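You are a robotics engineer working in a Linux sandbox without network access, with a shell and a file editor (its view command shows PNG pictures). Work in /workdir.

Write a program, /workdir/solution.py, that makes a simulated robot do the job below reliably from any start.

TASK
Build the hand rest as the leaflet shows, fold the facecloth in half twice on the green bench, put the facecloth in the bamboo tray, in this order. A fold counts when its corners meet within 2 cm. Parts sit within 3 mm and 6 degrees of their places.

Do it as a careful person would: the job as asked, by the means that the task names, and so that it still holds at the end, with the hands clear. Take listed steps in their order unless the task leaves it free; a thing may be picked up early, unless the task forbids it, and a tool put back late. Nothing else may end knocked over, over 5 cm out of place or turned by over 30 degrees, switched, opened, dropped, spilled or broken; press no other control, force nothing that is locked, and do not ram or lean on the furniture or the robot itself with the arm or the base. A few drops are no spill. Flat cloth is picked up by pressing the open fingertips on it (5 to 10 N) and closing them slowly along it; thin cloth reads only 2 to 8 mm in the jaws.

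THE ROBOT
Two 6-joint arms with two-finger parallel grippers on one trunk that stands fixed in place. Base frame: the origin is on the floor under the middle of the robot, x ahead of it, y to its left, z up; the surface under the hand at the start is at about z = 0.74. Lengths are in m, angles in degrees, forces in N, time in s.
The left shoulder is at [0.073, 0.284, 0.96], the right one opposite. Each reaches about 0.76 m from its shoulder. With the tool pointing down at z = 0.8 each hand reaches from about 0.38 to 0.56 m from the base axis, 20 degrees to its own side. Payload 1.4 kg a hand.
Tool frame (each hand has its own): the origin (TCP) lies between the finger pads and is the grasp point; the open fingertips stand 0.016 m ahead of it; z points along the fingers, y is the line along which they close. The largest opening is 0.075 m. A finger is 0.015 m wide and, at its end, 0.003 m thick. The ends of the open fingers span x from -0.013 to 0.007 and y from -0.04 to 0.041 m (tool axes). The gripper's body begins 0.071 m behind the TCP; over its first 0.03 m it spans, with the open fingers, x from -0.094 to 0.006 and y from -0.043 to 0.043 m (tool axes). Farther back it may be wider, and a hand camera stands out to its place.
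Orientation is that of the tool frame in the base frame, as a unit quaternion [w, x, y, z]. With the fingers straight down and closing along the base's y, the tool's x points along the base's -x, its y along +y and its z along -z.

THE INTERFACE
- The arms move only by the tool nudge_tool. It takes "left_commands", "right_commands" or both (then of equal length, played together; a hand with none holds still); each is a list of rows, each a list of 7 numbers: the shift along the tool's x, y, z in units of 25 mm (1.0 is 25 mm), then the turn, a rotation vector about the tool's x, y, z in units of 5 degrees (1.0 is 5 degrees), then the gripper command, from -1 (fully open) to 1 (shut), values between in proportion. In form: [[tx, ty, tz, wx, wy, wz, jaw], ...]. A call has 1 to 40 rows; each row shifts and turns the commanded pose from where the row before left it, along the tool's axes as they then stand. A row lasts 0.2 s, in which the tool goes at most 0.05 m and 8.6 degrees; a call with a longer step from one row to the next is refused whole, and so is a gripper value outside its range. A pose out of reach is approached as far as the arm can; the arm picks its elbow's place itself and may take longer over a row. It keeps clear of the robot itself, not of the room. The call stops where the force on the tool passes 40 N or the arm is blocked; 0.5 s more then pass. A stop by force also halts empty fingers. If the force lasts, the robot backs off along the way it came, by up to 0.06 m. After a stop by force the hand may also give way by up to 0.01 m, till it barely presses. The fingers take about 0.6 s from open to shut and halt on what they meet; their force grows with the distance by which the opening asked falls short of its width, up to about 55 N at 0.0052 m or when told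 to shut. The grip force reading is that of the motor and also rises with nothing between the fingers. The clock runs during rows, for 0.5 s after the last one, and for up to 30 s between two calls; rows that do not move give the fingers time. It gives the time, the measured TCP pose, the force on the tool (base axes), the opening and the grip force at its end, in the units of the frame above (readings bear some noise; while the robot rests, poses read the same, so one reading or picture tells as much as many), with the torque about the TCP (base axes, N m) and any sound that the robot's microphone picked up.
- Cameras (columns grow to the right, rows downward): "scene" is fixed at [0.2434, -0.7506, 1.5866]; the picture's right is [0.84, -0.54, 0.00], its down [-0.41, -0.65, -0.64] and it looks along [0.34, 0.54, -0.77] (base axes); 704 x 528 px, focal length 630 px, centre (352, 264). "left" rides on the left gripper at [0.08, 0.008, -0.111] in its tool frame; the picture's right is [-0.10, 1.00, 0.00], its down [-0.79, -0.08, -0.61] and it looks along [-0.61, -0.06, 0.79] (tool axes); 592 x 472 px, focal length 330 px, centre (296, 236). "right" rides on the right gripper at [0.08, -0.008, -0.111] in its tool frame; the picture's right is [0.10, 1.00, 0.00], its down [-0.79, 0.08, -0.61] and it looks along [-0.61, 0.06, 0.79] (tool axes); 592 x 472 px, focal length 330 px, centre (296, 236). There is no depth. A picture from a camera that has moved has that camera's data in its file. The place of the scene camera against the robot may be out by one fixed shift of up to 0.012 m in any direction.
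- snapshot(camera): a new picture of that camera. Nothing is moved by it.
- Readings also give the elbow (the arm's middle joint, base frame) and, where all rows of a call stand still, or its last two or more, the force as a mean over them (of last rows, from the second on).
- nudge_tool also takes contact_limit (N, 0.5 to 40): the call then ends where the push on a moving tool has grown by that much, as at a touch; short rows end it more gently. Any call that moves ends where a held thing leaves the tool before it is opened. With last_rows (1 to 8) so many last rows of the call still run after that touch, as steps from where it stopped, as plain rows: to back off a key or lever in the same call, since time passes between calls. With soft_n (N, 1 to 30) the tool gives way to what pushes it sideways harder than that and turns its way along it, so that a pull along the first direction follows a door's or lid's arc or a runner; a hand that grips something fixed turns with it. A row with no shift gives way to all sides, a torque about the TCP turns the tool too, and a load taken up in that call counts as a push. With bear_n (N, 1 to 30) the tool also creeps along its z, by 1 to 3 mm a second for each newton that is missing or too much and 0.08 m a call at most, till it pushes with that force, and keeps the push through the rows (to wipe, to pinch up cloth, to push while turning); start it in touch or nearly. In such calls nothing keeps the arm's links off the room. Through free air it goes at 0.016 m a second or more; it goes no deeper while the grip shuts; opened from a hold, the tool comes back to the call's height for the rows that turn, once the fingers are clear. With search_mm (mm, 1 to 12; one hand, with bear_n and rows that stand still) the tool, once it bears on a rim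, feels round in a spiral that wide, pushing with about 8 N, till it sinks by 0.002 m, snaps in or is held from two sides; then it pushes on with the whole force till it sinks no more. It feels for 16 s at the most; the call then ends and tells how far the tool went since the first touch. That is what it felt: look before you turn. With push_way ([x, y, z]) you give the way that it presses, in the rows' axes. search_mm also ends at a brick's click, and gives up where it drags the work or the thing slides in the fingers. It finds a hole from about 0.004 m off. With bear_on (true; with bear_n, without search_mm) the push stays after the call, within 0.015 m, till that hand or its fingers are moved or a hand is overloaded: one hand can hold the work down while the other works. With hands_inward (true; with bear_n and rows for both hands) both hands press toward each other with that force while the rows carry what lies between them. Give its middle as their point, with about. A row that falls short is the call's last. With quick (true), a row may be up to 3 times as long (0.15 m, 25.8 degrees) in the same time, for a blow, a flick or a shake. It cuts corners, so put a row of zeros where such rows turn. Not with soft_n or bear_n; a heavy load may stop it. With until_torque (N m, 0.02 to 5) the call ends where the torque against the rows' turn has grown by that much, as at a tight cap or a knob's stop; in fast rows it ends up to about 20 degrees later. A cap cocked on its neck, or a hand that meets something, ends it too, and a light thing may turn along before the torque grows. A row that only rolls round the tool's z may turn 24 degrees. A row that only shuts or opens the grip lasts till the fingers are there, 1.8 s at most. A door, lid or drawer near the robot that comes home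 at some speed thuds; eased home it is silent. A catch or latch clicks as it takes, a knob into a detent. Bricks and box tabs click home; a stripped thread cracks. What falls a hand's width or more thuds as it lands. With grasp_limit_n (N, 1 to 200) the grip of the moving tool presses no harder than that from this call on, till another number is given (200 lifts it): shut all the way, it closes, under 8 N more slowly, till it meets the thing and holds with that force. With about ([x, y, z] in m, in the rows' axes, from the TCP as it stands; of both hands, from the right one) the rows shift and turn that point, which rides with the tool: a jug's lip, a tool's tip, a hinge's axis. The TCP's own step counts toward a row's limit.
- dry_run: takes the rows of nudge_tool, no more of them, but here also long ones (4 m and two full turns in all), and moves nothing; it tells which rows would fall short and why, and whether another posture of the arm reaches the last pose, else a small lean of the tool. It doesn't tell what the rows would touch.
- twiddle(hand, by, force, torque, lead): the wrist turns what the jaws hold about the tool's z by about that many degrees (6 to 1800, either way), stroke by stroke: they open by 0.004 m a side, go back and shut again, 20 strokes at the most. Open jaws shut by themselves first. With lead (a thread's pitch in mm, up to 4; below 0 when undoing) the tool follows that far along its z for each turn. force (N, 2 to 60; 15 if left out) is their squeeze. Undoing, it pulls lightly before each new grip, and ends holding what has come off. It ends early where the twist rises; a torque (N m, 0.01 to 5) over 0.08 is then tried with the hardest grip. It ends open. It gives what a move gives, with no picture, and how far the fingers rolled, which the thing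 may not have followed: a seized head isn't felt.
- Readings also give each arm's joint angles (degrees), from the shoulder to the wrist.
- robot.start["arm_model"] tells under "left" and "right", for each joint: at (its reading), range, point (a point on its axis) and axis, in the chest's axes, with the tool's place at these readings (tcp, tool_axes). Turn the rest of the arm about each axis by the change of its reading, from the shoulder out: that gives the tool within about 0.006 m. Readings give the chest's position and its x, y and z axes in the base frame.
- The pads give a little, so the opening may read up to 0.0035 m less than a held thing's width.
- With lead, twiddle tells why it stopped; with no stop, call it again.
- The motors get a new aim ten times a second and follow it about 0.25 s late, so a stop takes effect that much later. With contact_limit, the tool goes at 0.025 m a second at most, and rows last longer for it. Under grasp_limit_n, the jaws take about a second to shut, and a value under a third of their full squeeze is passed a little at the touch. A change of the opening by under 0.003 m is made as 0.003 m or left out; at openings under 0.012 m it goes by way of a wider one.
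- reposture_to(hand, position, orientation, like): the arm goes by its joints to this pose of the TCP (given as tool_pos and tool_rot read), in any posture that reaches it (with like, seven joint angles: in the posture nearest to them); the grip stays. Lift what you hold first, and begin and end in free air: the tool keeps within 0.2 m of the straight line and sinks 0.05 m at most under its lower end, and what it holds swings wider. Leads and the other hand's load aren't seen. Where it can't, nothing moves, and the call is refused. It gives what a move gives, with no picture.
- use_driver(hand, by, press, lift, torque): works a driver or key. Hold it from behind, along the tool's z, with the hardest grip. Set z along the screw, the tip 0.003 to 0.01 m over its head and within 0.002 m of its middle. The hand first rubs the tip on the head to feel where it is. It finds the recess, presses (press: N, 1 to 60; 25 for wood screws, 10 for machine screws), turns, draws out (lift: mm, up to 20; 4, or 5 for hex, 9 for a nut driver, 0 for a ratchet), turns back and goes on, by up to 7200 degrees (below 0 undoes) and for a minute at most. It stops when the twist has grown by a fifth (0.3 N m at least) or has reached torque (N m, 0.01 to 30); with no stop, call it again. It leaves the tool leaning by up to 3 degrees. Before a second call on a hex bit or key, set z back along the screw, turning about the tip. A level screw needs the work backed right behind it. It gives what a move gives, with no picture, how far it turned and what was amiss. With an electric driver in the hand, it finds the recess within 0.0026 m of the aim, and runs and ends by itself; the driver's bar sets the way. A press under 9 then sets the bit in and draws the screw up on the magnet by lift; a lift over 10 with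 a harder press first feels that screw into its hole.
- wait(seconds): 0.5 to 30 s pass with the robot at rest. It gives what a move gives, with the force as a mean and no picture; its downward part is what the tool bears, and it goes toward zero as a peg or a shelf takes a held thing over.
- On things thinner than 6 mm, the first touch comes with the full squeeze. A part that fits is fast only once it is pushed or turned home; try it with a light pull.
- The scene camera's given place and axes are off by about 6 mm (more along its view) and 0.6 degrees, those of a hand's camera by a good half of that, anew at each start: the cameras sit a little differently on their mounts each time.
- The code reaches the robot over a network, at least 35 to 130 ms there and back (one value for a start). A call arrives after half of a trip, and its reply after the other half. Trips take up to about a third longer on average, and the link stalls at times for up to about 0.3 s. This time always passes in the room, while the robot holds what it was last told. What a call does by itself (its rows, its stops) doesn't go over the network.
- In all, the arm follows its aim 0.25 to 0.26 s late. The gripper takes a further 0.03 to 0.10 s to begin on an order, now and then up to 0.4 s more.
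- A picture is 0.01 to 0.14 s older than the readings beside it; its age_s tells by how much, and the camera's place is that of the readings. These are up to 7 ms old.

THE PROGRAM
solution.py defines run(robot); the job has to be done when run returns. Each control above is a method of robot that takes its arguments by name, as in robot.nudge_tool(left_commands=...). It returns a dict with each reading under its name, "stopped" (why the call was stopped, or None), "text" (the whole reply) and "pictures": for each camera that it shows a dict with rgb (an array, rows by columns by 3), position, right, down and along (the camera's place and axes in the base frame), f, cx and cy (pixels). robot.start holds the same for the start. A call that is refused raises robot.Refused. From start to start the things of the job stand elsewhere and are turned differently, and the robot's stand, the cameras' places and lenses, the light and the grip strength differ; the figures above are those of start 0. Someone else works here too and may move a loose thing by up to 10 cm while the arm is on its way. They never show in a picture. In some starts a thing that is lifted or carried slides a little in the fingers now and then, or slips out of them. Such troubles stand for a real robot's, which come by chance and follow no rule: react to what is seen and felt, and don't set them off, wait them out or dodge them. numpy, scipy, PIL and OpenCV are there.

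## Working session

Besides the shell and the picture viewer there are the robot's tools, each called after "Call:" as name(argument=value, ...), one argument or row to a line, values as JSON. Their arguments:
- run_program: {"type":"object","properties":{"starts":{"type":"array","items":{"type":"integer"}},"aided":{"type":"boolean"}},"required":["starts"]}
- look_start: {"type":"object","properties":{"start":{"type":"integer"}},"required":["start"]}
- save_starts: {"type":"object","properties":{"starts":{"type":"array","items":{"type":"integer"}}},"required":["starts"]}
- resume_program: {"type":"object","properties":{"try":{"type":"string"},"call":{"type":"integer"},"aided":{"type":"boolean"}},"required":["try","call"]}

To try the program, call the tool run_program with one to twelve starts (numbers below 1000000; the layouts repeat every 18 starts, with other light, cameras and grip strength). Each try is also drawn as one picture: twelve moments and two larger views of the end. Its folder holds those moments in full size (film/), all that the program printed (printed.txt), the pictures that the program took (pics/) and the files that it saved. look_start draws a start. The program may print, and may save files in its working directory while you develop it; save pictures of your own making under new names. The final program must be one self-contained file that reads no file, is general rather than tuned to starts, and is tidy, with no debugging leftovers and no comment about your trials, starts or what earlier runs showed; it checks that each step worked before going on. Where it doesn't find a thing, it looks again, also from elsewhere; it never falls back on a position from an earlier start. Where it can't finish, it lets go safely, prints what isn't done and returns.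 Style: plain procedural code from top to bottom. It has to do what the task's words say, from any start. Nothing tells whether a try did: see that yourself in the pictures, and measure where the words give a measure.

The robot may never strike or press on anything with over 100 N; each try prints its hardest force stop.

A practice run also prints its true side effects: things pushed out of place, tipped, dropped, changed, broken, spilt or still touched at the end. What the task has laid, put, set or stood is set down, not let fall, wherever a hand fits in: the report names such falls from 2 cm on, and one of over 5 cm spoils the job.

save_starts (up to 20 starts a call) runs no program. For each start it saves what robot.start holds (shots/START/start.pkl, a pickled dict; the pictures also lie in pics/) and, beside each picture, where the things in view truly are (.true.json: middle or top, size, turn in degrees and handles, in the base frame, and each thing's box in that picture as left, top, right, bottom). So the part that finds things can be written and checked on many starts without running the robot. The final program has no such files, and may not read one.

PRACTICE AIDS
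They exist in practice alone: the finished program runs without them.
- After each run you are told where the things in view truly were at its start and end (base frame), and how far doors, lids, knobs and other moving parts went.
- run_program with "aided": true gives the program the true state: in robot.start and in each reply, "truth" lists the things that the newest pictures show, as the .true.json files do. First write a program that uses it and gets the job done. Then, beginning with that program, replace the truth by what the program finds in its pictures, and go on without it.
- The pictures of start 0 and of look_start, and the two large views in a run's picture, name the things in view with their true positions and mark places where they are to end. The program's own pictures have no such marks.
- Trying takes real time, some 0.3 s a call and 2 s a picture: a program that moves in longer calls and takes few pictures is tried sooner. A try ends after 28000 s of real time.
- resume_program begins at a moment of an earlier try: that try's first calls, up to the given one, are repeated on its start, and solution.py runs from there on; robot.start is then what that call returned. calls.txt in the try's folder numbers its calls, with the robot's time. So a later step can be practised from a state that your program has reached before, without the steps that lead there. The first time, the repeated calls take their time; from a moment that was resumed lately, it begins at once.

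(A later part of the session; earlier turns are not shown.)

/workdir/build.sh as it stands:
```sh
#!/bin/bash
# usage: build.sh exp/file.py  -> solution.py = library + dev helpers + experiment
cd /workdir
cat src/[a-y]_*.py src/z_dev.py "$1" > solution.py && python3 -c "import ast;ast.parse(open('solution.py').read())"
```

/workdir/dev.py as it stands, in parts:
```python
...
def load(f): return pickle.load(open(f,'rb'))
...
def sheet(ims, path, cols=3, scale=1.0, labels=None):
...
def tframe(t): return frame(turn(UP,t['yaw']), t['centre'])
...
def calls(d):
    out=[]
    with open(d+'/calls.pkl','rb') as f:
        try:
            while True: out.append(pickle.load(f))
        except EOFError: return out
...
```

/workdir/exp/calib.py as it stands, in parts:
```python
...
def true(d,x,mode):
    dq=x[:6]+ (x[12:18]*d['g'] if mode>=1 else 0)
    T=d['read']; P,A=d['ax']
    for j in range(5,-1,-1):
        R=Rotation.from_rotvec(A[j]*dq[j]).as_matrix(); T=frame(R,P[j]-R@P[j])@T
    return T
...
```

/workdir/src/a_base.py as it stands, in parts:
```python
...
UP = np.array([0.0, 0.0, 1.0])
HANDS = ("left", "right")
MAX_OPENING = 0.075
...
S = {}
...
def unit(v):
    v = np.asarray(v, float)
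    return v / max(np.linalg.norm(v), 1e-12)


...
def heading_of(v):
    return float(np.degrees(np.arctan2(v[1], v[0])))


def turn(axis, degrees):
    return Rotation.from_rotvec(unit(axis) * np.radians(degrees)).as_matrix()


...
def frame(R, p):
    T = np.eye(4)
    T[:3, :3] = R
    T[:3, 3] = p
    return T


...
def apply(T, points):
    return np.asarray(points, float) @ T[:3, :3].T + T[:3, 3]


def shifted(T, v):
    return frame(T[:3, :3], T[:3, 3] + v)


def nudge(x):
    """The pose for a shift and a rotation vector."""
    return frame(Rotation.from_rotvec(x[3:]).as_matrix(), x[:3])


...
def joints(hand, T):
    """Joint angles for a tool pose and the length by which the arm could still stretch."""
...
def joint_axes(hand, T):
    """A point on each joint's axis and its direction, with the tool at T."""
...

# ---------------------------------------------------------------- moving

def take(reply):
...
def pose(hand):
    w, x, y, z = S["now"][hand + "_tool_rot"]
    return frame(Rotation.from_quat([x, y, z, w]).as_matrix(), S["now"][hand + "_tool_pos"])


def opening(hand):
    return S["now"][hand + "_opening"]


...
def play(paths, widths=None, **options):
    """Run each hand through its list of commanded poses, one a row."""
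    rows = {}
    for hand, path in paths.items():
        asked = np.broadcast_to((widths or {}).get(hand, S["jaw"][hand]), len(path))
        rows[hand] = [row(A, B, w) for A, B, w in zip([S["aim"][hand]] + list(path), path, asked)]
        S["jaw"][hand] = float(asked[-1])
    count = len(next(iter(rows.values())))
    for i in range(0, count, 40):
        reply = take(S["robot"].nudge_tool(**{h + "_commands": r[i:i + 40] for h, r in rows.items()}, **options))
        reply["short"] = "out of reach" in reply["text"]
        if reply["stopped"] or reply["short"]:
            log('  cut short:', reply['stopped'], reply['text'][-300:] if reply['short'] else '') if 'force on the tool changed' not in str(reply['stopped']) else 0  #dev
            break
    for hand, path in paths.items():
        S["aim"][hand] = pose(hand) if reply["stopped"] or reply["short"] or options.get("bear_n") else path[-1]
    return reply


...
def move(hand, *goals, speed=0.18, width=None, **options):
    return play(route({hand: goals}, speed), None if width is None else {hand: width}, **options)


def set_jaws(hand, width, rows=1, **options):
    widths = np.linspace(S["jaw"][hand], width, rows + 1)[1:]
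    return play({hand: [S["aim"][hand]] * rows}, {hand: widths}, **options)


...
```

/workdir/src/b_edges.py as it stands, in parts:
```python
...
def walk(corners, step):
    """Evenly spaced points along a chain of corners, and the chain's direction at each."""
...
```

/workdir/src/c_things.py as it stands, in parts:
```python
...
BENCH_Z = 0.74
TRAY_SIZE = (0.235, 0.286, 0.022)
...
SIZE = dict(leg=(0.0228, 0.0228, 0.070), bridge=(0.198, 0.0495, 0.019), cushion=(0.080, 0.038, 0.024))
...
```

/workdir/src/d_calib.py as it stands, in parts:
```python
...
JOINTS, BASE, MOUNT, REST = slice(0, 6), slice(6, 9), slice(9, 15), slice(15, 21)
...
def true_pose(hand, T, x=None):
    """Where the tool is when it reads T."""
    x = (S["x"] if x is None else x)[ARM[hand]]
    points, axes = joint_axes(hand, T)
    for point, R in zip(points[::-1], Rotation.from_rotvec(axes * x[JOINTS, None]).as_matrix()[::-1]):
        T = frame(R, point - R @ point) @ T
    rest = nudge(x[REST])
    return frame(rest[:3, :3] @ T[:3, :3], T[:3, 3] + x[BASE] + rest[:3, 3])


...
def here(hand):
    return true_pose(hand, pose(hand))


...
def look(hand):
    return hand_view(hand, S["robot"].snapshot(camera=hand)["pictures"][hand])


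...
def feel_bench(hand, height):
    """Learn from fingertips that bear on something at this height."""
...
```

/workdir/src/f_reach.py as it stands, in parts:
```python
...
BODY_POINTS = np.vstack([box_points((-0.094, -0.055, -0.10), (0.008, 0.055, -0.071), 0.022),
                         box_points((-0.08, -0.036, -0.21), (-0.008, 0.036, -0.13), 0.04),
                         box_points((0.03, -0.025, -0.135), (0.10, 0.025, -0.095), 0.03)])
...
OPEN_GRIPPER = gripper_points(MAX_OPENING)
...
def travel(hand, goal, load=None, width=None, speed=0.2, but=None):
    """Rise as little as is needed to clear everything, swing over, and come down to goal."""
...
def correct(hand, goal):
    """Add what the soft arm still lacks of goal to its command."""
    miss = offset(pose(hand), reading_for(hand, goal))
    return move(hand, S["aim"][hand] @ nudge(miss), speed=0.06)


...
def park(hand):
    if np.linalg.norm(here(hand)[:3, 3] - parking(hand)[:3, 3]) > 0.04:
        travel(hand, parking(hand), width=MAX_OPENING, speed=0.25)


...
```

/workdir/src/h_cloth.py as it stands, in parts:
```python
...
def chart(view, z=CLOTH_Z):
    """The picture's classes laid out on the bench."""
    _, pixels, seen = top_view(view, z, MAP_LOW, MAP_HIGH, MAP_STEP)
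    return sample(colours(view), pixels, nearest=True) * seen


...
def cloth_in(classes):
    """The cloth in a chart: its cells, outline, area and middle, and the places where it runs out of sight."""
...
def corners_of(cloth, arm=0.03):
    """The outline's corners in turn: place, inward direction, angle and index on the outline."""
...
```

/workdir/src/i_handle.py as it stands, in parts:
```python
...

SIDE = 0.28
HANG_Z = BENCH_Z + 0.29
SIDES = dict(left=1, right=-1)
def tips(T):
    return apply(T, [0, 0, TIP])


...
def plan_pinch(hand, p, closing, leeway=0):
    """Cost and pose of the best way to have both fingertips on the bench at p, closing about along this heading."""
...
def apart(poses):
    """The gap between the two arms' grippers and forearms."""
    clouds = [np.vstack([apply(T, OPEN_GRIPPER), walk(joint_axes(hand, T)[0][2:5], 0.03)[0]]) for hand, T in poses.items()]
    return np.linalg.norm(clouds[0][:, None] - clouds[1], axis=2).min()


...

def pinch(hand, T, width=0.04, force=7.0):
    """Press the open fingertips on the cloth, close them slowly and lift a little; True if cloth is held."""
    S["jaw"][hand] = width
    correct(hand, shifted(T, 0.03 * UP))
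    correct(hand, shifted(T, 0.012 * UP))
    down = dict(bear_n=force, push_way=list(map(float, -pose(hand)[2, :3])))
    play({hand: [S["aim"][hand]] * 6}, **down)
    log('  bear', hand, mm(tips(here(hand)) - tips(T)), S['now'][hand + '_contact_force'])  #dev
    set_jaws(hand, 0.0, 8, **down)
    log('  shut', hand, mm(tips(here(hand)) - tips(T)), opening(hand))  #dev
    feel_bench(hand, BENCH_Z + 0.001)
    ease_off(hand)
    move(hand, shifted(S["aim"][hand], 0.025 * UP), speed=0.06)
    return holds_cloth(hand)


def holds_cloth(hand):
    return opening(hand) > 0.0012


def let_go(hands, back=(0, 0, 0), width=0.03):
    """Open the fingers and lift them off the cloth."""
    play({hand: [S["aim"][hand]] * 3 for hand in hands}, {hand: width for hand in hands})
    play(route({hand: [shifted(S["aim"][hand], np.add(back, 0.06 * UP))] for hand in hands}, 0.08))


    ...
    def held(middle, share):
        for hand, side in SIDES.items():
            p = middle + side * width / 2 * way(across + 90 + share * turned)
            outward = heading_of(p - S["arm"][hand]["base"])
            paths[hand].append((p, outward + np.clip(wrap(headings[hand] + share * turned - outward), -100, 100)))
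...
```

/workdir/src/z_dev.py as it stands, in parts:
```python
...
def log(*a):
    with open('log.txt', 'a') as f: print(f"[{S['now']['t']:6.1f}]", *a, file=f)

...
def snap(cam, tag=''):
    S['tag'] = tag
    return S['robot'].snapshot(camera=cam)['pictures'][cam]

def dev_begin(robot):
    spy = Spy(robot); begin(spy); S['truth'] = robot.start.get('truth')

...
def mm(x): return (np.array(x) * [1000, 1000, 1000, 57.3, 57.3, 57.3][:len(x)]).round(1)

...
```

View /workdir/pics/a.png

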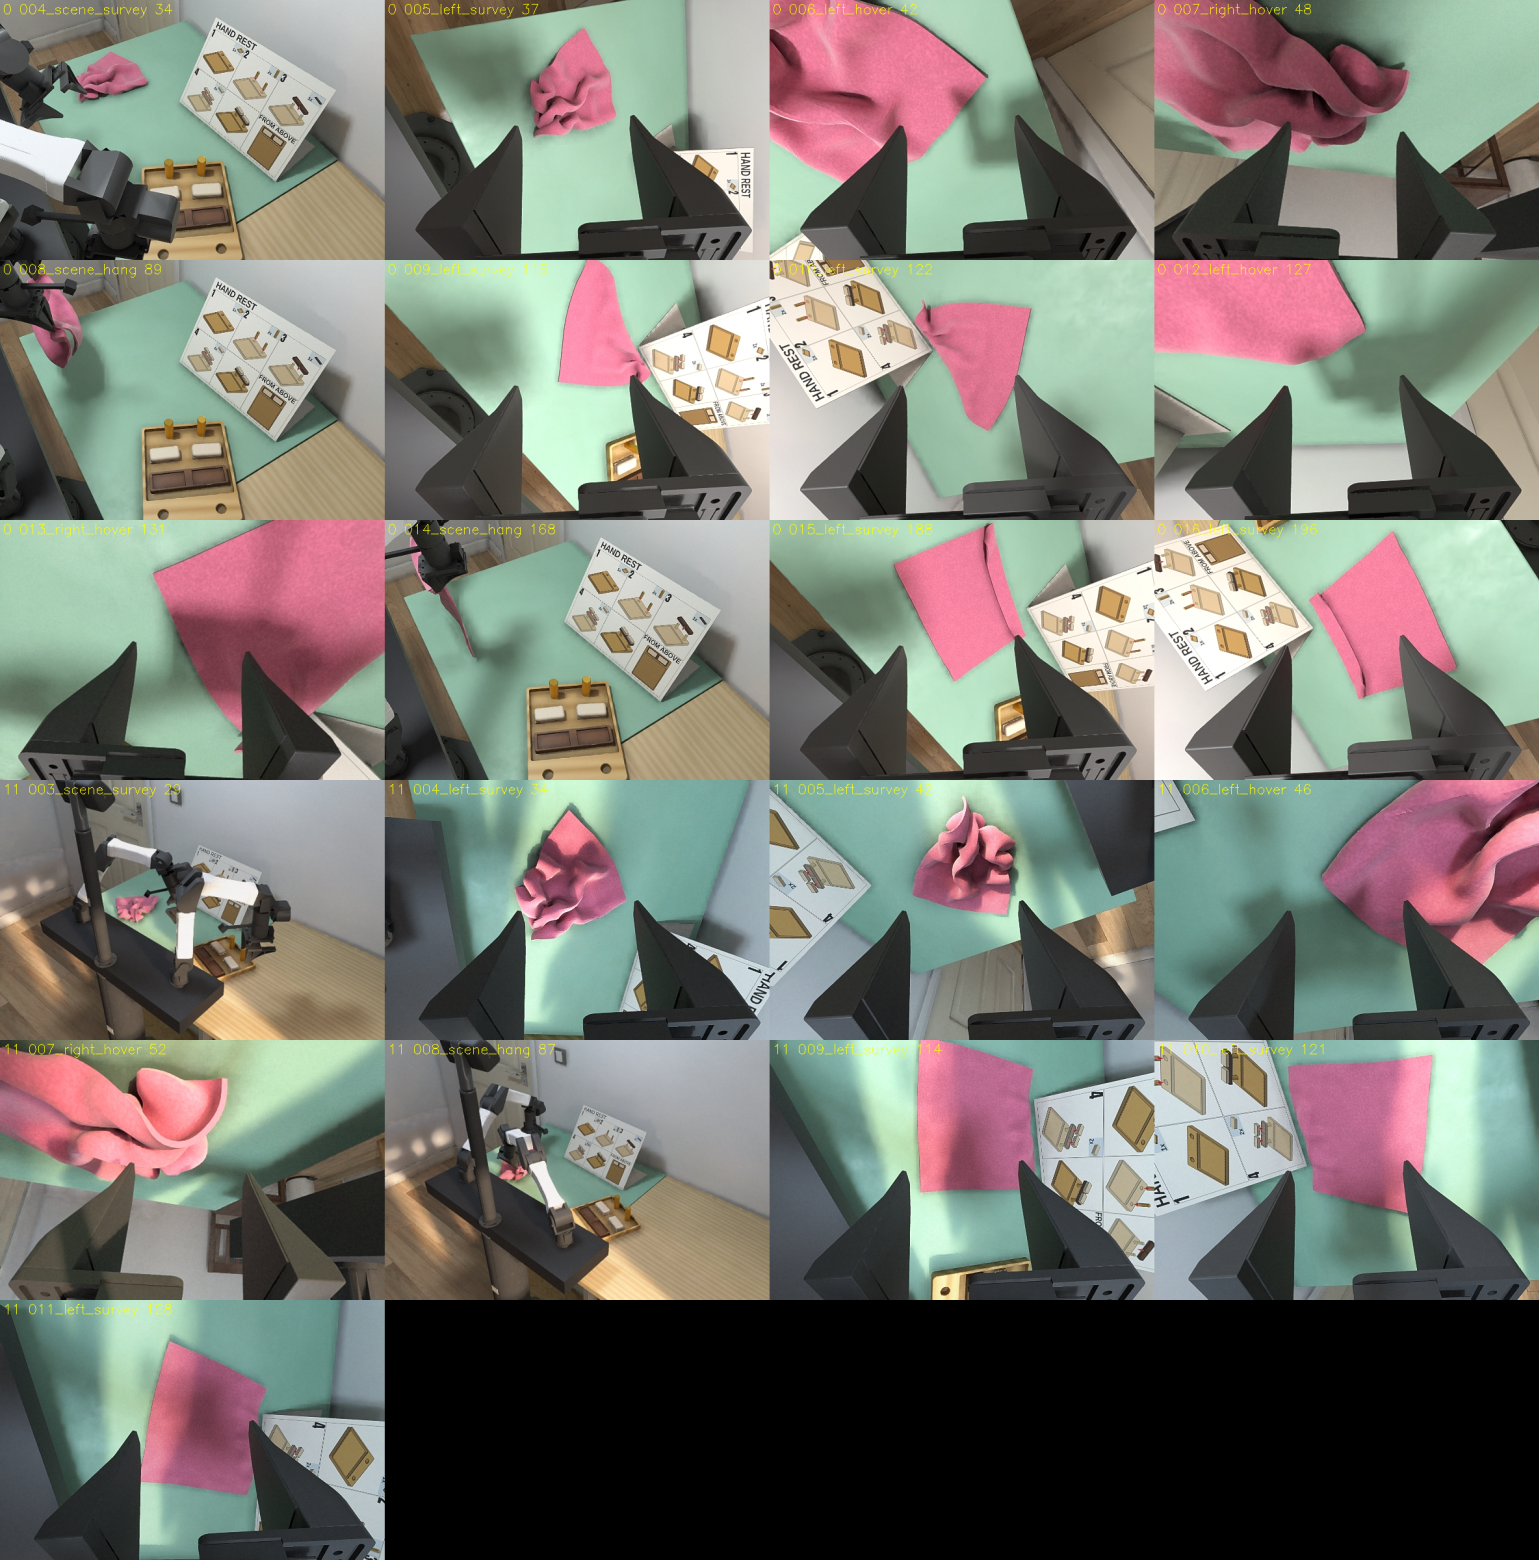

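```bash
cd /workdir && python3 - <<'EOF'
p='src/a_base.py'; s=open(p).read()
import re
i=s.index("            log('  cut short:'"); j=s.index('\n',i)
s=s[:i]+"            log_cut(reply)  #dev"+s[j:]
open(p,'w').write(s)
p='src/z_dev.py'; s=open(p).read()
s+='''
def log_cut(reply):
    import re
    why = re.findall(r'\\(row \\d+: ([^)]*)\\)', reply['text'])[:1] or str(reply['stopped'])[:90]
    if 'force on the tool changed' not in str(why) and S.get('cut') != str(why)[:25] + str(int(reply['t'] / 8)):
        S['cut'] = str(why)[:25] + str(int(reply['t'] / 8)); log('  cut short:', why)
'''
open(p,'w').write(s)
EOF
cat > exp/v6.py <<'EOF'
exec(open('/workdir/dev.py').read())
def clouds(hand,T):
    P=joint_axes(hand,T)[0]
    return dict(fingers=apply(T,OPEN_GRIPPER[:-len(BODY_POINTS)]), body=apply(T,BODY_POINTS[BODY_POINTS[:,0]<0.02]), cam=apply(T,BODY_POINTS[BODY_POINTS[:,0]>0.02]), upper=walk(P[1:3],0.02)[0], fore=walk(P[2:4],0.02)[0], wrist=walk(P[3:5],0.01)[0])
seen=set()
for d in sorted(glob.glob('/workdir/runs/013_start*')):
    for k in calls(d):
        r=k['reply']
        if 'other arm' in r['text']:
            S['now']=r; key=(d,tuple(np.round(r['left_tool_pos'],1)),tuple(np.round(r['right_tool_pos'],1)))
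            if key in seen: continue
            seen.add(key)
            a,b=clouds('left',pose('left')),clouds('right',pose('right'))
            g=sorted((round(float(np.linalg.norm(a[i][:,None]-b[j],axis=2).min()),3),i,j) for i in a for j in b)[:3]
            print(d[-7:],r['t'],g)
for s,t in ((11,39.0),):
    print([k['reply']['text'][-700:-330] for k in calls(f'/workdir/runs/013_start{s}') if abs(k['reply']['t']-t)<0.1])
print(S['arm']['left'])
EOF
python3 exp/v6.py; python3 -c "
import cv2
a=cv2.imread('/workdir/runs/013_start12/film/06_'+[f for f in __import__('os').listdir('/workdir/runs/013_start12/film') if f.startswith('06')][0][3:]); print(a.shape)"; ls runs/013_start12/film
```

```text
start11 87.3 [(0.094, 'upper', 'body'), (0.118, 'fore', 'body'), (0.119, 'fingers', 'fingers')]
start12 92.4 [(0.082, 'upper', 'body'), (0.088, 'body', 'body'), (0.092, 'fore', 'body')]
start12 111.2 [(0.061, 'body', 'body'), (0.064, 'upper', 'body'), (0.075, 'fore', 'body')]
start13 76.4 [(0.063, 'body', 'fingers'), (0.065, 'fore', 'body'), (0.067, 'body', 'body')]
start13 78.0 [(0.062, 'body', 'fingers'), (0.064, 'fore', 'body'), (0.066, 'body', 'body')]
start13 86.5 [(0.082, 'fore', 'body'), (0.087, 'upper', 'body'), (0.103, 'fore', 'fore')]
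start13 107.5 [(0.064, 'body', 'body'), (0.065, 'fingers', 'body'), (0.092, 'body', 'fore')]
start13 108.6 [(0.048, 'fingers', 'body'), (0.061, 'body', 'body'), (0.075, 'body', 'fore')]
start13 136.1 [(0.009, 'cam', 'body'), (0.024, 'fingers', 'body'), (0.039, 'body', 'body')]
start15 83.0 [(0.068, 'upper', 'body'), (0.081, 'cam', 'body'), (0.094, 'body', 'body')]
start15 134.9 [(0.008, 'cam', 'body'), (0.013, 'cam', 'fingers'), (0.069, 'body', 'body')]
start15 146.3 [(0.063, 'cam', 'body'), (0.073, 'cam', 'fingers'), (0.076, 'fore', 'body')]
start15 169.4 [(0.081, 'upper', 'body'), (0.089, 'cam', 'cam'), (0.095, 'upper', 'fore')]
start15 179.8 [(0.021, 'fingers', 'body'), (0.054, 'fingers', 'fore'), (0.054, 'fingers', 'wrist')]
_start5 41.0 [(0.01, 'body', 'body'), (0.013, 'body', 'fingers'), (0.053, 'fingers', 'fingers')]
_start5 52.1 [(0.011, 'body', 'body'), (0.011, 'body', 'fingers'), (0.051, 'fingers', 'fingers')]
_start5 96.3 [(0.01, 'body', 'body'), (0.014, 'body', 'fingers'), (0.044, 'fingers', 'fingers')]
_start5 104.7 [(0.011, 'body', 'body'), (0.013, 'body', 'fingers'), (0.043, 'fingers', 'fingers')]
_start5 166.0 [(0.004, 'cam', 'fingers'), (0.037, 'cam', 'body'), (0.045, 'body', 'body')]
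['13.2, -17.8, 0.0, 100.4, 87.6, 96.8, 53.3]\nleft_elbow: [0.0011, 0.314, 1.211]\nleft hand out of reach, approached as far as the arm can: row 23 (row 23: joint 4 at its end (1 is at the shoulder); short by 0.007 m and 6.0 degrees)\nright_tool_pos: [0.2348, -0.4698, 0.9751]\nright_tool_rot: [0.02, 0.382, 0.924, 0.004]\nright_contact_force: [1.0, 0.4, -0.3]\nright_ft_torque: ']
{'base': array([0.0599, 0.3   , 0.96  ]), 'offset': np.float64(0.01999024922149798), 'links': [np.float64(0.2639930550107619), np.float64(0.25225566383958953), np.float64(0.07405085910175732)], 'wrist': array([-0.044 ,  0.0001, -0.1663]), 'kink': np.float64(13.78680051194356), 'range': array([[-148.,  173.],
       [ -88.,  118.],
       [   2.,  175.],
       [ -88.,   88.],
       [   2.,  178.],
       [-118.,  118.]]), 'sign': np.float64(-1.0)}
(400, 640, 3)
00_0s.png
01_24s.png
02_47s.png
03_64s.png
04_76s.png
05_90s.png
06_108s.png
07_125s.png
08_134s.png
09_151s.png
10_186s.png
11_187s.png
```

```bash
cd /workdir && cat > exp/lay.py <<'EOF'
exec(open('/workdir/dev.py').read())
def layout(s):
    out={}
    for f in glob.glob(f'/workdir/shots/{s}/pics/*.true.json')+glob.glob(f'/workdir/shots/{s}/*.true.json'):
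        j=json.load(open(f)); j=j if isinstance(j,list) else j.get('things',j)
        for t in j:
            key=t['name']+(' top' if 'top' in t and 'centre' not in t else '')
            out[key]=t
    return out
def rect(c,yaw,size): return apply(frame(turn(UP,yaw),c),[[a*size[0]/2,b*size[1]/2,0] for a,b in ((1,1),(-1,1),(-1,-1),(1,-1))])
def px(p): p=np.asarray(p); return np.round(np.stack([(0.75-p[...,1])*280,(1.0-p[...,0])*280],-1)).astype(np.int32)
def plan_picture(L):
    im=np.full((290,390,3),40,np.uint8)
    b=L['green bench top']; cv2.fillConvexPoly(im,px(rect(b['top'],b['yaw'],(0.847,0.695))),(60,150,90))
    t=L['bamboo tray']; cv2.fillConvexPoly(im,px(rect(t['centre'],t['yaw'],TRAY_SIZE)),(200,160,80))
    cv2.fillConvexPoly(im,px(rect(apply(tframe(t),[0,0.1105,0]),t['yaw'],SIZE['bridge'])),(90,50,30))
    if 'hand rest leaflet' in L:
        l=L['hand rest leaflet']; cv2.fillConvexPoly(im,px(rect(l['centre'],l['yaw'],l['size'])),(240,240,240))
    cv2.fillConvexPoly(im,px(np.array(L['facecloth']['corners'])),(255,80,160))
    for y in (0.3,-0.3):
        cv2.circle(im,tuple(px([0.06,y]).tolist()),6,(0,0,0),-1)
        for r in (0.47,0.6): cv2.circle(im,tuple(px([0.06,y]).tolist()),int(r*280),(0,0,200),1)
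    return im
if __name__=='__main__':
    ims=[]
    for s in range(18):
        L=layout(s); ims.append(plan_picture(L))
    sheet(ims,'/workdir/pics/a.png',4,1.0,list(range(18)))
EOF
python3 exp/lay.py
```

```text
Traceback (most recent call last):
  File "/workdir/exp/lay.py", line 27, in <module>
    L=layout(s); ims.append(plan_picture(L))
                            ~~~~~~~~~~~~^^^
  File "/workdir/exp/lay.py", line 15, in plan_picture
    t=L['bamboo tray']; cv2.fillConvexPoly(im,px(rect(t['centre'],t['yaw'],TRAY_SIZE)),(200,160,80))
      ~^^^^^^^^^^^^^^^
KeyError: 'bamboo tray'
```

View /workdir/pics/a.png

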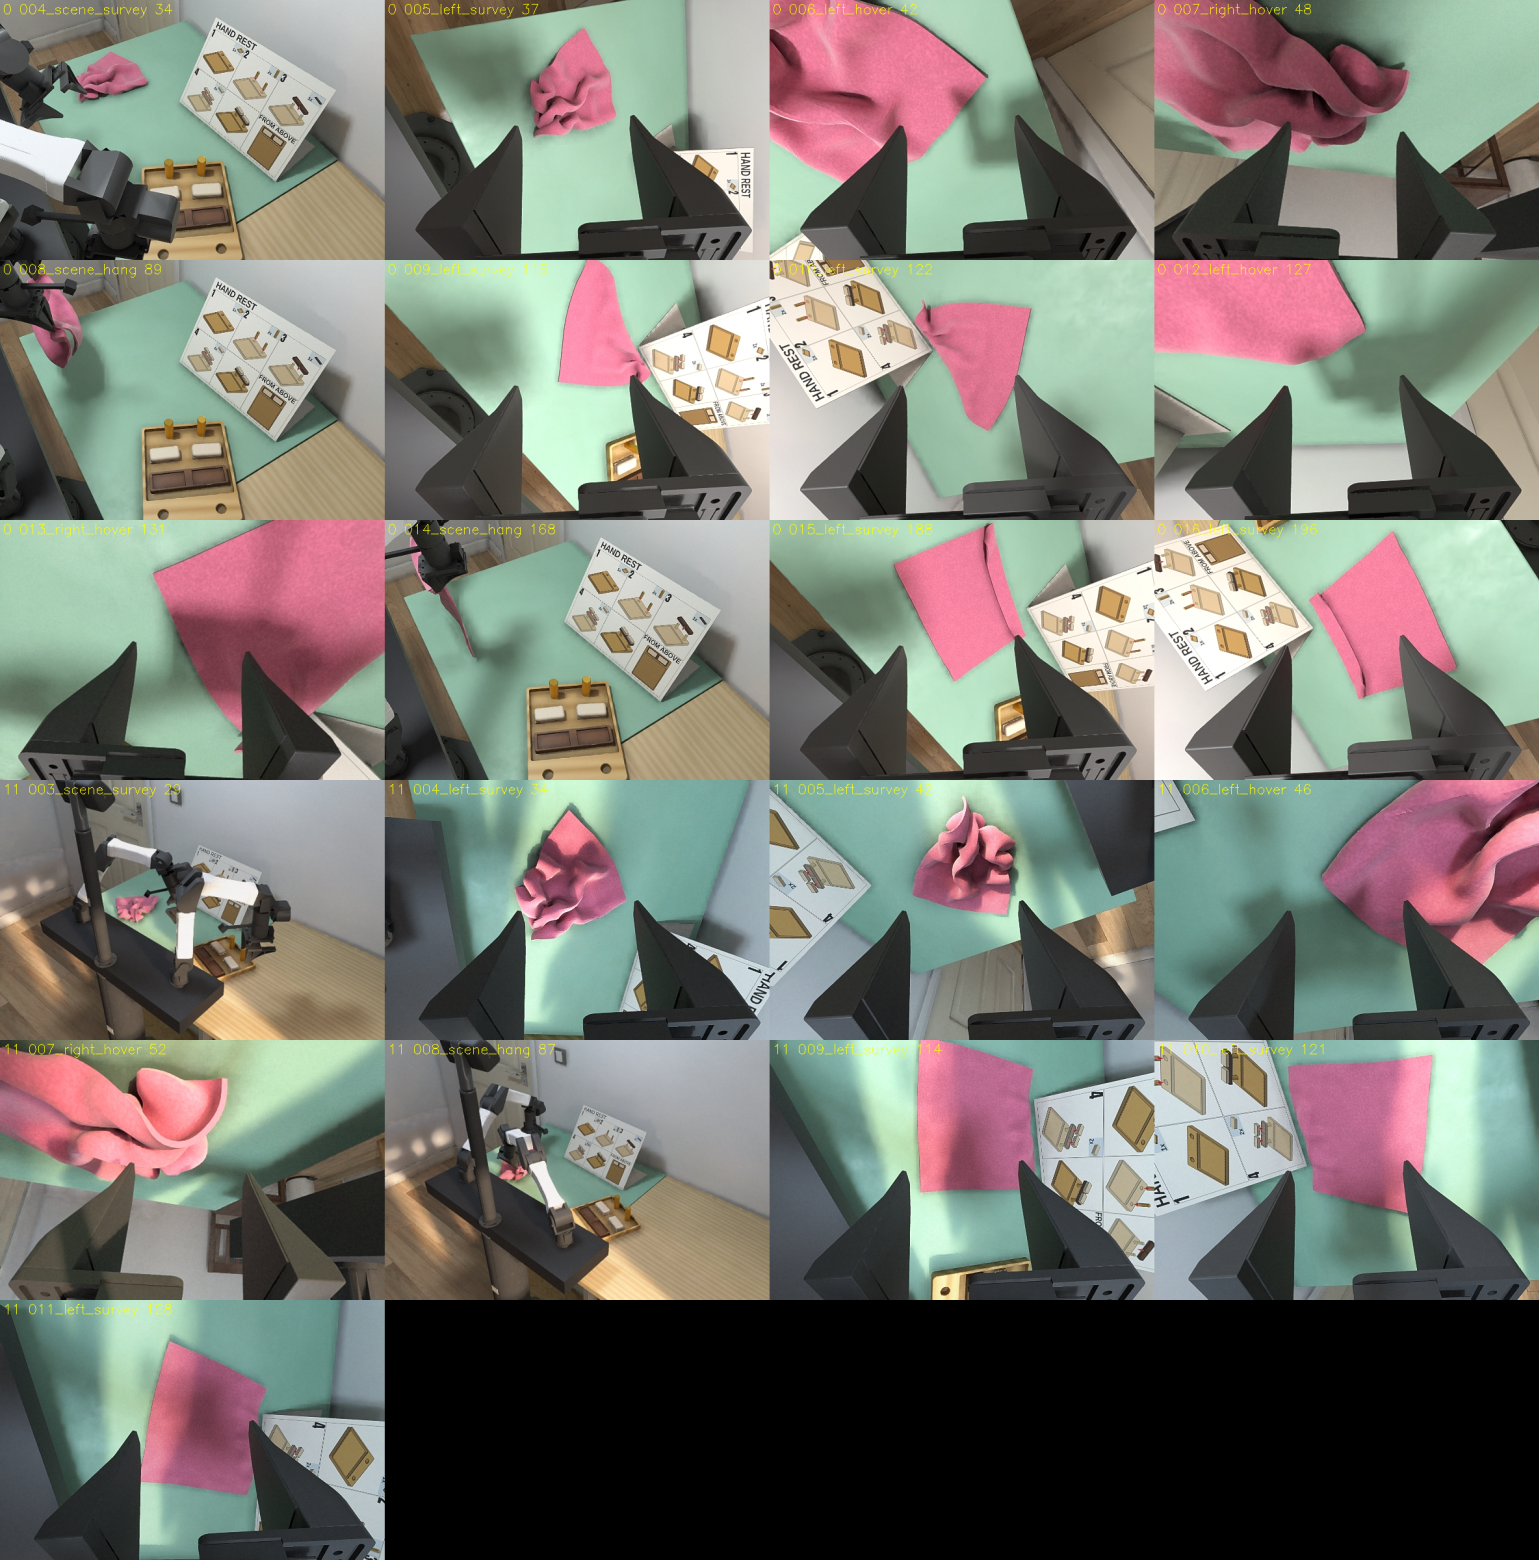

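```bash
cd /workdir && rm -f pics/a.png && python3 - <<'EOF'
p='exp/lay.py'; s=open(p).read()
s=s.replace("def layout(s):\n    out={}\n","""def layout(s):
    if os.path.exists(f'/workdir/exp/layout{s}.pkl'): return load(f'/workdir/exp/layout{s}.pkl')
    out={}
    for d in glob.glob('/workdir/runs/*_start*'):
        if int(d.split('start')[1])%18==s:
            for f in sorted(glob.glob(d+'/snap_*'))[:14]:
                for t in load(f).get('truth') or []:
                    if t['name']!='facecloth': out.setdefault(t['name']+(' top' if 'top' in t and 'centre' not in t else ''),t)
""").replace("            out[key]=t\n    return out","            out[key]=t\n    pickle.dump(out,open(f'/workdir/exp/layout{s}.pkl','wb'))\n    return out")
s=s.replace("    cv2.fillConvexPoly(im,px(np.array(L['facecloth']","    if 'facecloth' in L: cv2.fillConvexPoly(im,px(np.array(L['facecloth']")
open(p,'w').write(s)
EOF
python3 exp/lay.py
```

```text
(no output)
```

View /workdir/pics/a.png

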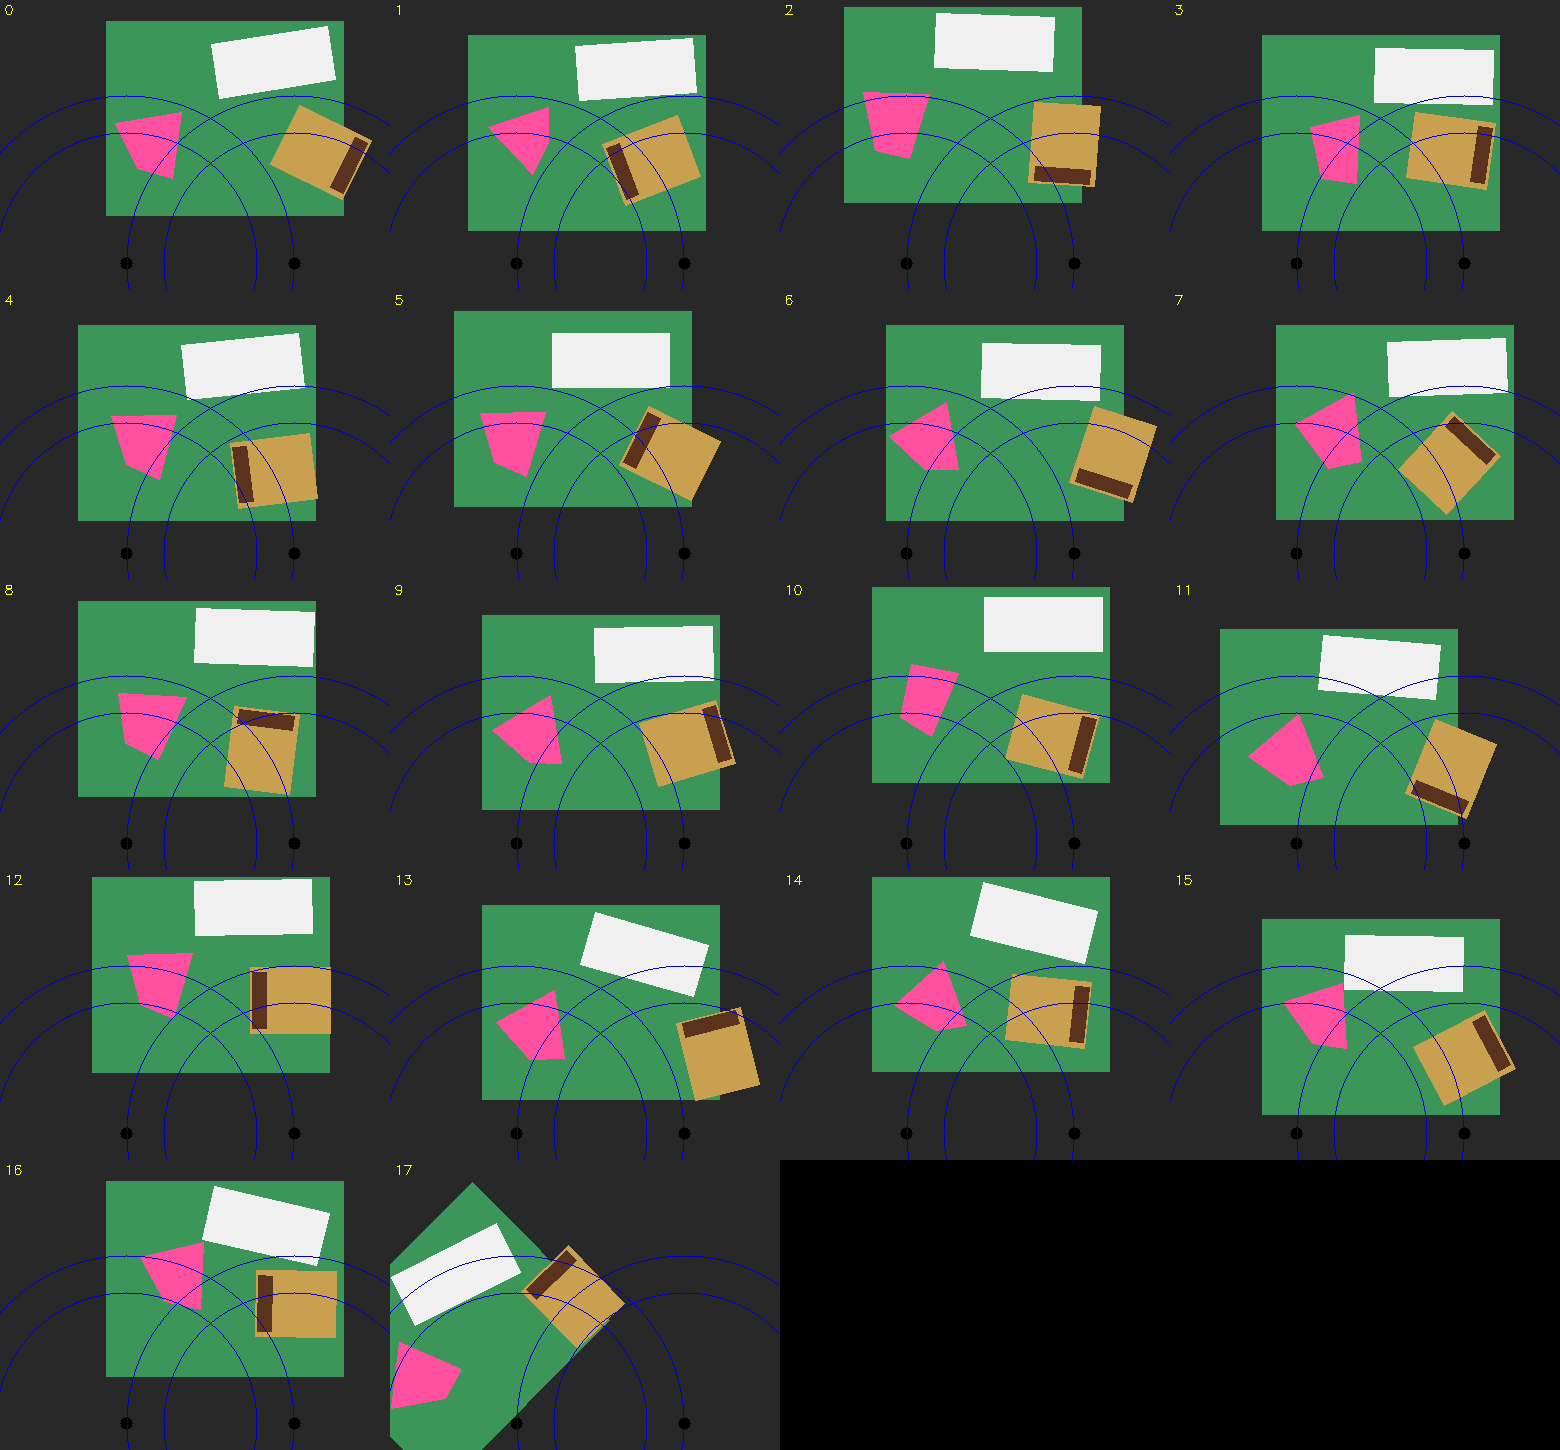

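```bash
cd /workdir && cat > exp/v7.py <<'EOF'
exec(open('/workdir/dev.py').read())
rows=[]
for d in sorted(glob.glob('/workdir/runs/011_start*')):
    cs=calls(d)
    for k,n in zip(cs,cs[1:]):
        r=k['reply']
        if k['name']!='nudge_tool' or r['stopped'] or 'bear_n' in k['kw'] or 'out of reach' in r['text']: continue
        for h in HANDS:
            if h+'_commands' in k['kw']:
                S['now']=r; T=pose(h); A=n['aim'][h]
                dq=np.radians(joints(h,A)[0]-joints(h,T)[0])
                P,ax=joint_axes(h,T); F=np.array(r[h+'_contact_force']); M=np.array(r[h+'_ft_torque'])
                tau=np.array([a@(np.cross(T[:3,3]-p,F)+M) for p,a in zip(P,ax)])
                rows.append(np.concatenate([dq,tau,F,A[:3,3]-T[:3,3]]))
R=np.array(rows); print(R.shape)
for j in range(6):
    k=np.polyfit(R[:,j],R[:,6+j],1); print(j,'K',k.round(2),'corr',np.corrcoef(R[:,j],R[:,6+j])[0,1].round(2),'dq sd deg',np.degrees(R[:,j].std()).round(2),'tau sd',R[:,6+j].std().round(2))
big=R[np.abs(R[:,14])>3.5]
print(len(big)); print(np.column_stack([np.degrees(big[:14,:6]),big[:14,12:15],1000*big[:14,15:]]).round(1))
EOF
python3 exp/v7.py
```

```text
(985, 18)
0 K [-0.92 -0.01] corr -0.01 dq sd deg 0.19 tau sd 0.24
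1 K [-39.97  -0.09] corr -0.53 dq sd deg 0.72 tau sd 0.93
2 K [-16.94  -0.09] corr -0.32 dq sd deg 0.91 tau sd 0.84
3 K [-2.66  0.07] corr -0.09 dq sd deg 1.0 tau sd 0.53
4 K [-1.07  0.  ] corr -0.06 dq sd deg 0.34 tau sd 0.1
5 K [-0.75  0.  ] corr -0.05 dq sd deg 0.27 tau sd 0.07
58
[[ -0.1   1.5   1.6  -2.9   0.1  -0.4   0.5  -0.8   7.    1.    0.8 -19.5]
 [ -0.    1.8   2.4  -4.7   0.2   0.1  -4.1   1.   11.3   1.1   0.6 -23.7]
 [  0.1   2.5  -0.   -2.1   0.2  -0.   -3.2   1.5   4.8   0.6  -0.8 -21.3]
 [ -0.4   0.3   2.3  -2.6  -0.6  -0.6   1.9  -0.2   7.7  -0.6   2.5 -11.8]
 [  0.    1.1   1.3  -1.6   0.3   0.2   1.6  -0.4   8.6  -1.9   0.7 -14.9]
 [ -0.1   0.6   1.9  -1.7  -0.2  -0.2   0.7   0.3   7.8  -3.1   1.9 -14.7]
 [  0.    1.1   1.5  -2.5  -0.1   0.    1.2  -1.4   8.4   0.2   0.7 -15.5]
 [ -0.1   3.1   1.6  -4.4   0.4  -0.2  -1.    2.4  14.9  -1.6  -1.3 -23.9]
 [  0.    1.8   1.4  -2.6  -0.2  -0.3   1.6  -1.5  10.4  -1.    1.2 -18.6]
 [ -0.1   0.9   1.5  -2.5   0.    0.3   3.2  -2.    9.    0.3  -1.4 -13.5]
 [  0.1   1.6   1.8  -3.2   0.1   0.    0.7   0.   12.2  -0.9   1.1 -16.6]
 [  0.4   2.5   1.   -3.7   0.3   0.4   2.2   0.1  10.8   0.1   2.  -18.9]
 [ -0.3   1.5   0.8  -1.8  -0.1  -0.3   1.1   1.1   5.4   0.4  -2.3 -16. ]
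 [  0.1   1.3   1.9  -2.8  -0.1  -0.2   1.3   0.9  10.3  -2.6  -0.6 -17.4]]
```

```bash
cd /workdir && tail -3 runs/013_start11/calls.txt | cut -c1-150 && python3 - <<'EOF'
p='src/a_base.py'; s=open(p).read()
s=s.replace('''# ---------------------------------------------------------------- moving
''','''def bent(hand, T, angles):
    """The tool's pose once the joints have turned on by these angles (radians)."""
    points, axes = joint_axes(hand, T)
    for point, R in zip(points[::-1], Rotation.from_rotvec(axes * angles[:, None]).as_matrix()[::-1]):
        T = frame(R, point - R @ point) @ T
    return T


# ---------------------------------------------------------------- moving
''',1)
open(p,'w').write(s)
p='src/d_calib.py'; s=open(p).read()
s=s.replace('''    points, axes = joint_axes(hand, T)
    for point, R in zip(points[::-1], Rotation.from_rotvec(axes * x[JOINTS, None]).as_matrix()[::-1]):
        T = frame(R, point - R @ point) @ T
    rest = nudge(x[REST])
''','''    T, rest = bent(hand, T, x[JOINTS]), nudge(x[REST])
''')
open(p,'w').write(s)
p='src/h_cloth.py'; s=open(p).read()
s+='''

def sharp_corner(view, p):
    """The square corner of the cloth near p in this picture, where its two straight edges meet; None if there is none."""
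    cloth = cloth_in(chart(view))
    if not cloth:
        return None
    outline, corners = corners_of(cloth)
    seen = np.linalg.norm(outline[:, None] - np.vstack([cloth["hidden"], [9, 9, 9]]), axis=2).min(1) > 0.004
    for corner in sorted(corners, key=lambda c: np.linalg.norm(c["p"] - p)):
        lines = []
        for sign in (1, -1):
            k = (corner["index"] + sign * np.arange(5, 35)) % len(outline)
            arc = outline[k[np.cumprod(seen[k]) > 0]]
            if len(arc) >= 8:
                along = np.linalg.svd(arc - arc.mean(0))[2][0]
                lines.append((arc.mean(0), along * np.sign(along @ (arc[-1] - arc[0]))))
        if len(lines) == 2 and abs(lines[0][1] @ lines[1][1]) < 0.6 and np.linalg.norm(corner["p"] - p) < 0.05:
            (a, u), (b, v) = lines
            s = np.linalg.solve(np.column_stack([u, -v])[:2], (b - a)[:2])[0]
            return dict(corner, p=a + s * u, inward=unit(u + v))
    return None
'''
open(p,'w').write(s)
p='src/i_handle.py'; s=open(p).read()
s=s.replace('SIDE = 0.28','SIDE = 0.30').replace('HANG_Z = BENCH_Z + 0.29','HANG_Z = BENCH_Z + 0.30\nSTIFFNESS = np.array([80.0, 80.0, 80.0, 10.0, 10.0, 10.0])')
old=s[s.index('def pinch('):s.index('def holds_cloth')]
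new='''def pressing(hand, force):
    """The command under which the soft arm presses this much harder with its fingertips, without sliding."""
    points, axes = joint_axes(hand, pose(hand))
    torques = (np.cross(tips(pose(hand)) - points, -force * UP) * axes).sum(1)
    return bent(hand, S["aim"][hand], torques / STIFFNESS)


def push(hand):
    return S["now"][hand + "_contact_force"][2]


def pinch(hand, T, width=0.04, force=7.0, draw=(0, 0, 0), rows=8):
    """Press the open fingertips on the cloth, close them slowly and lift a little; True if cloth is held."""
    S["jaw"][hand] = width
    correct(hand, shifted(T, 0.025 * UP))
    correct(hand, shifted(T, 0.012 * UP))
    if np.linalg.norm((tips(here(hand)) - tips(T))[:2]) > 0.002:
        correct(hand, shifted(T, 0.010 * UP))
    free = push(hand)
    log('  above', hand, mm(tips(here(hand)) - tips(T)), S['now'][hand + '_contact_force'])  #dev
    for step in (tips(here(hand))[2] - BENCH_Z + 0.002, 0.006, 0.006, 0.006, 0.006):
        before = pose(hand)[2, 3]
        move(hand, shifted(S["aim"][hand], -step * UP), speed=0.04)
        log('  touch', mm(tips(here(hand)) - tips(T)), S['now'][hand + '_contact_force'])  #dev
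        if push(hand) > max(free, 0) + 1.5 and before - pose(hand)[2, 3] < step - 0.003:
            break
    light = S["aim"][hand]
    move(hand, pressing(hand, max(force - push(hand), 2.0)), speed=0.04)
    log('  press', mm(tips(here(hand)) - tips(T)), S['now'][hand + '_contact_force'])  #dev
    stages = np.linspace(0, 1, rows + 1)[1:]
    play({hand: [shifted(S["aim"][hand], s * np.add(draw, -0.001 * UP)) for s in stages]}, {hand: width * (1 - stages)})
    set_jaws(hand, 0.0)
    log('  shut', mm(tips(here(hand)) - tips(T)), S['now'][hand + '_contact_force'], opening(hand))  #dev
    feel_bench(hand, BENCH_Z + 0.001)
    move(hand, shifted(light, draw), shifted(light, np.add(draw, 0.03 * UP)), speed=0.06)
    return holds_cloth(hand)


'''
s=s.replace(old,new)
s=s.replace("walk(joint_axes(hand, T)[0][2:5], 0.03)[0]","walk(joint_axes(hand, T)[0][1:5], 0.03)[0]").replace("grippers and forearms","grippers and links")
open(p,'w').write(s)
p='src/z_dev.py'; s=open(p).read()
s+='''
def revive(robot, folder, t=None):
    import glob
    dev_begin(robot)
    rs = [pickle.load(open(f, 'rb')) for f in sorted(glob.glob('/workdir/runs/' + folder + '/snap_*'))]
    r = [r for r in rs if r['now']['t'] <= S['now']['t'] + 0.3][-1]
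    S.update(r['S']); S['truth'] = r['truth']
'''
open(p,'w').write(s)
EOF
cat > exp/e10.py <<'EOF'

def trial(hand, k, name, along, inner, side, width, draw, force=7, rows=8):
    """along: closing heading relative to the inward diagonal; inner: the inner finger's distance from the corner along it"""
    C = np.array(cloth()['own_corners']); mid = np.array(cloth()['centre'])
    inward = unit((mid - C[k]) * [1, 1, 0])
    d = turn(UP, along) @ inward
    T = plan_pinch(hand, C[k] + 0.01 * inward, heading_of(d))[1]
    travel(hand, shifted(T, 0.06 * UP), width=MAX_OPENING)
    S['tag'] = 'hover'; c = sharp_corner(look(hand), C[k])
    if not c: log('no corner'); return
    C = np.array(cloth()['own_corners']); bias = (C[k] - c['p']) * [1, 1, 0]
    d = turn(UP, along) @ c['inward']; n = np.cross(UP, d) * -np.sign(along)
    p = c['p'] + (inner - width / 2) * d + side * n
    T = plan_pinch(hand, p, heading_of(d))[1]
    log('====', name, hand, 'lean', np.degrees(np.arccos(-T[2, 2])).round(), 'bias', mm(bias))
    ok = pinch(hand, T, width, force, draw * d, rows)
    move(hand, shifted(S['aim'][hand], 0.02 * UP + 0.01 * inward), speed=0.06)
    snap(hand, name); D = np.array(cloth()['own_corners'])
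    rel = D[k] - bias - tips(here(hand))
    log('  RESULT', name, opening(hand), 'corner from tips (closing, side, z)', mm([rel @ d, rel @ np.cross(UP, d), rel[2]]), 'others moved', mm(np.linalg.norm(np.delete(D - C, k, 0), axis=1)))
    move(hand, shifted(S['aim'][hand], -0.033 * UP - 0.01 * inward - 1.0 * draw * d - 0.008 * d), speed=0.06)
    let_go([hand])
    snap(hand, 'free')

def run(robot):
    revive(robot, '013_start11'); S['cloth'] = None
    trial('left', 0, 'diag25', 0, 0.025, 0, 0.04, 0.0)
    trial('left', 0, 'diag18', 0, 0.018, 0, 0.03, 0.0)
    trial('left', 0, 'edge15', 45, 0.015, 0.012, 0.03, 0.0)
    trial('left', 0, 'edge25', 45, 0.025, 0.012, 0.04, 0.012)
    trial('left', 2, 'far25', 45, 0.025, 0.015, 0.04, 0.0)
    park('left')
    trial('right', 1, 'rdiag30', 0, 0.03, 0, 0.04, 0.0)
    trial('right', 1, 'rdiag20', 0, 0.02, 0, 0.03, 0.0)
EOF
./build.sh exp/e10.py
```

```text
40 128.4 s nudge_tool
41 128.5 s snapshot
42 128.7 s snapshot
```

Call:
resume_program(
  try="013_start11",
  call=42,
  aided=true,
)

```text
start 11: the program ran to its end; ended at 296 s after 115 calls; force stops 0; side effects: none; picture: runs/014_start11/film.png
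truly, at the start (base frame, m): walnut bridge middle [0.304, -0.243, 0.756], turned 69.0 degrees; brass leg middle [0.417, -0.342, 0.782], turned -112.0 degrees; brass leg middle [0.45, -0.258, 0.782], turned -112.0 degrees; wrist cushion middle [0.355, -0.325, 0.759], turned 66.0 degrees; wrist cushion middle [0.397, -0.219, 0.759], turned 70.0 degrees; facecloth middle [0.372, 0.307, 0.755], its own corners [[0.302, 0.332, 0.743], [0.298, 0.205, 0.752], [0.494, 0.32, 0.743], [0.371, 0.47, 0.746]], 48% lying open; green bench top [0.477, 0.147, 0.74], turned -90.0 degrees; bamboo tray top [0.356, -0.264, 0.747], turned 68.0 degrees; bamboo tray middle [0.327, -0.253, 0.751], turned 68.0 degrees; hand rest leaflet middle [0.689, 0.003, 0.873], turned -95.0 degrees
truly, at the end (base frame, m): walnut bridge middle [0.304, -0.243, 0.756], turned 69.0 degrees; brass leg middle [0.417, -0.342, 0.782], turned -112.0 degrees; brass leg middle [0.45, -0.258, 0.782], turned -112.0 degrees; wrist cushion middle [0.355, -0.325, 0.759], turned 66.0 degrees; wrist cushion middle [0.397, -0.219, 0.759], turned 70.0 degrees; facecloth middle [0.474, 0.166, 0.744], its own corners [[0.297, 0.062, 0.743], [0.581, -0.011, 0.743], [0.576, 0.276, 0.743], [0.375, 0.349, 0.745]], 94% lying open; green bench top [0.477, 0.147, 0.74], turned -90.0 degrees; bamboo tray top [0.356, -0.264, 0.747], turned 68.0 degrees; hand rest leaflet middle [0.689, 0.003, 0.873], turned -95.0 degrees; bamboo tray middle [0.327, -0.253, 0.751], turned 68.0 degrees
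```

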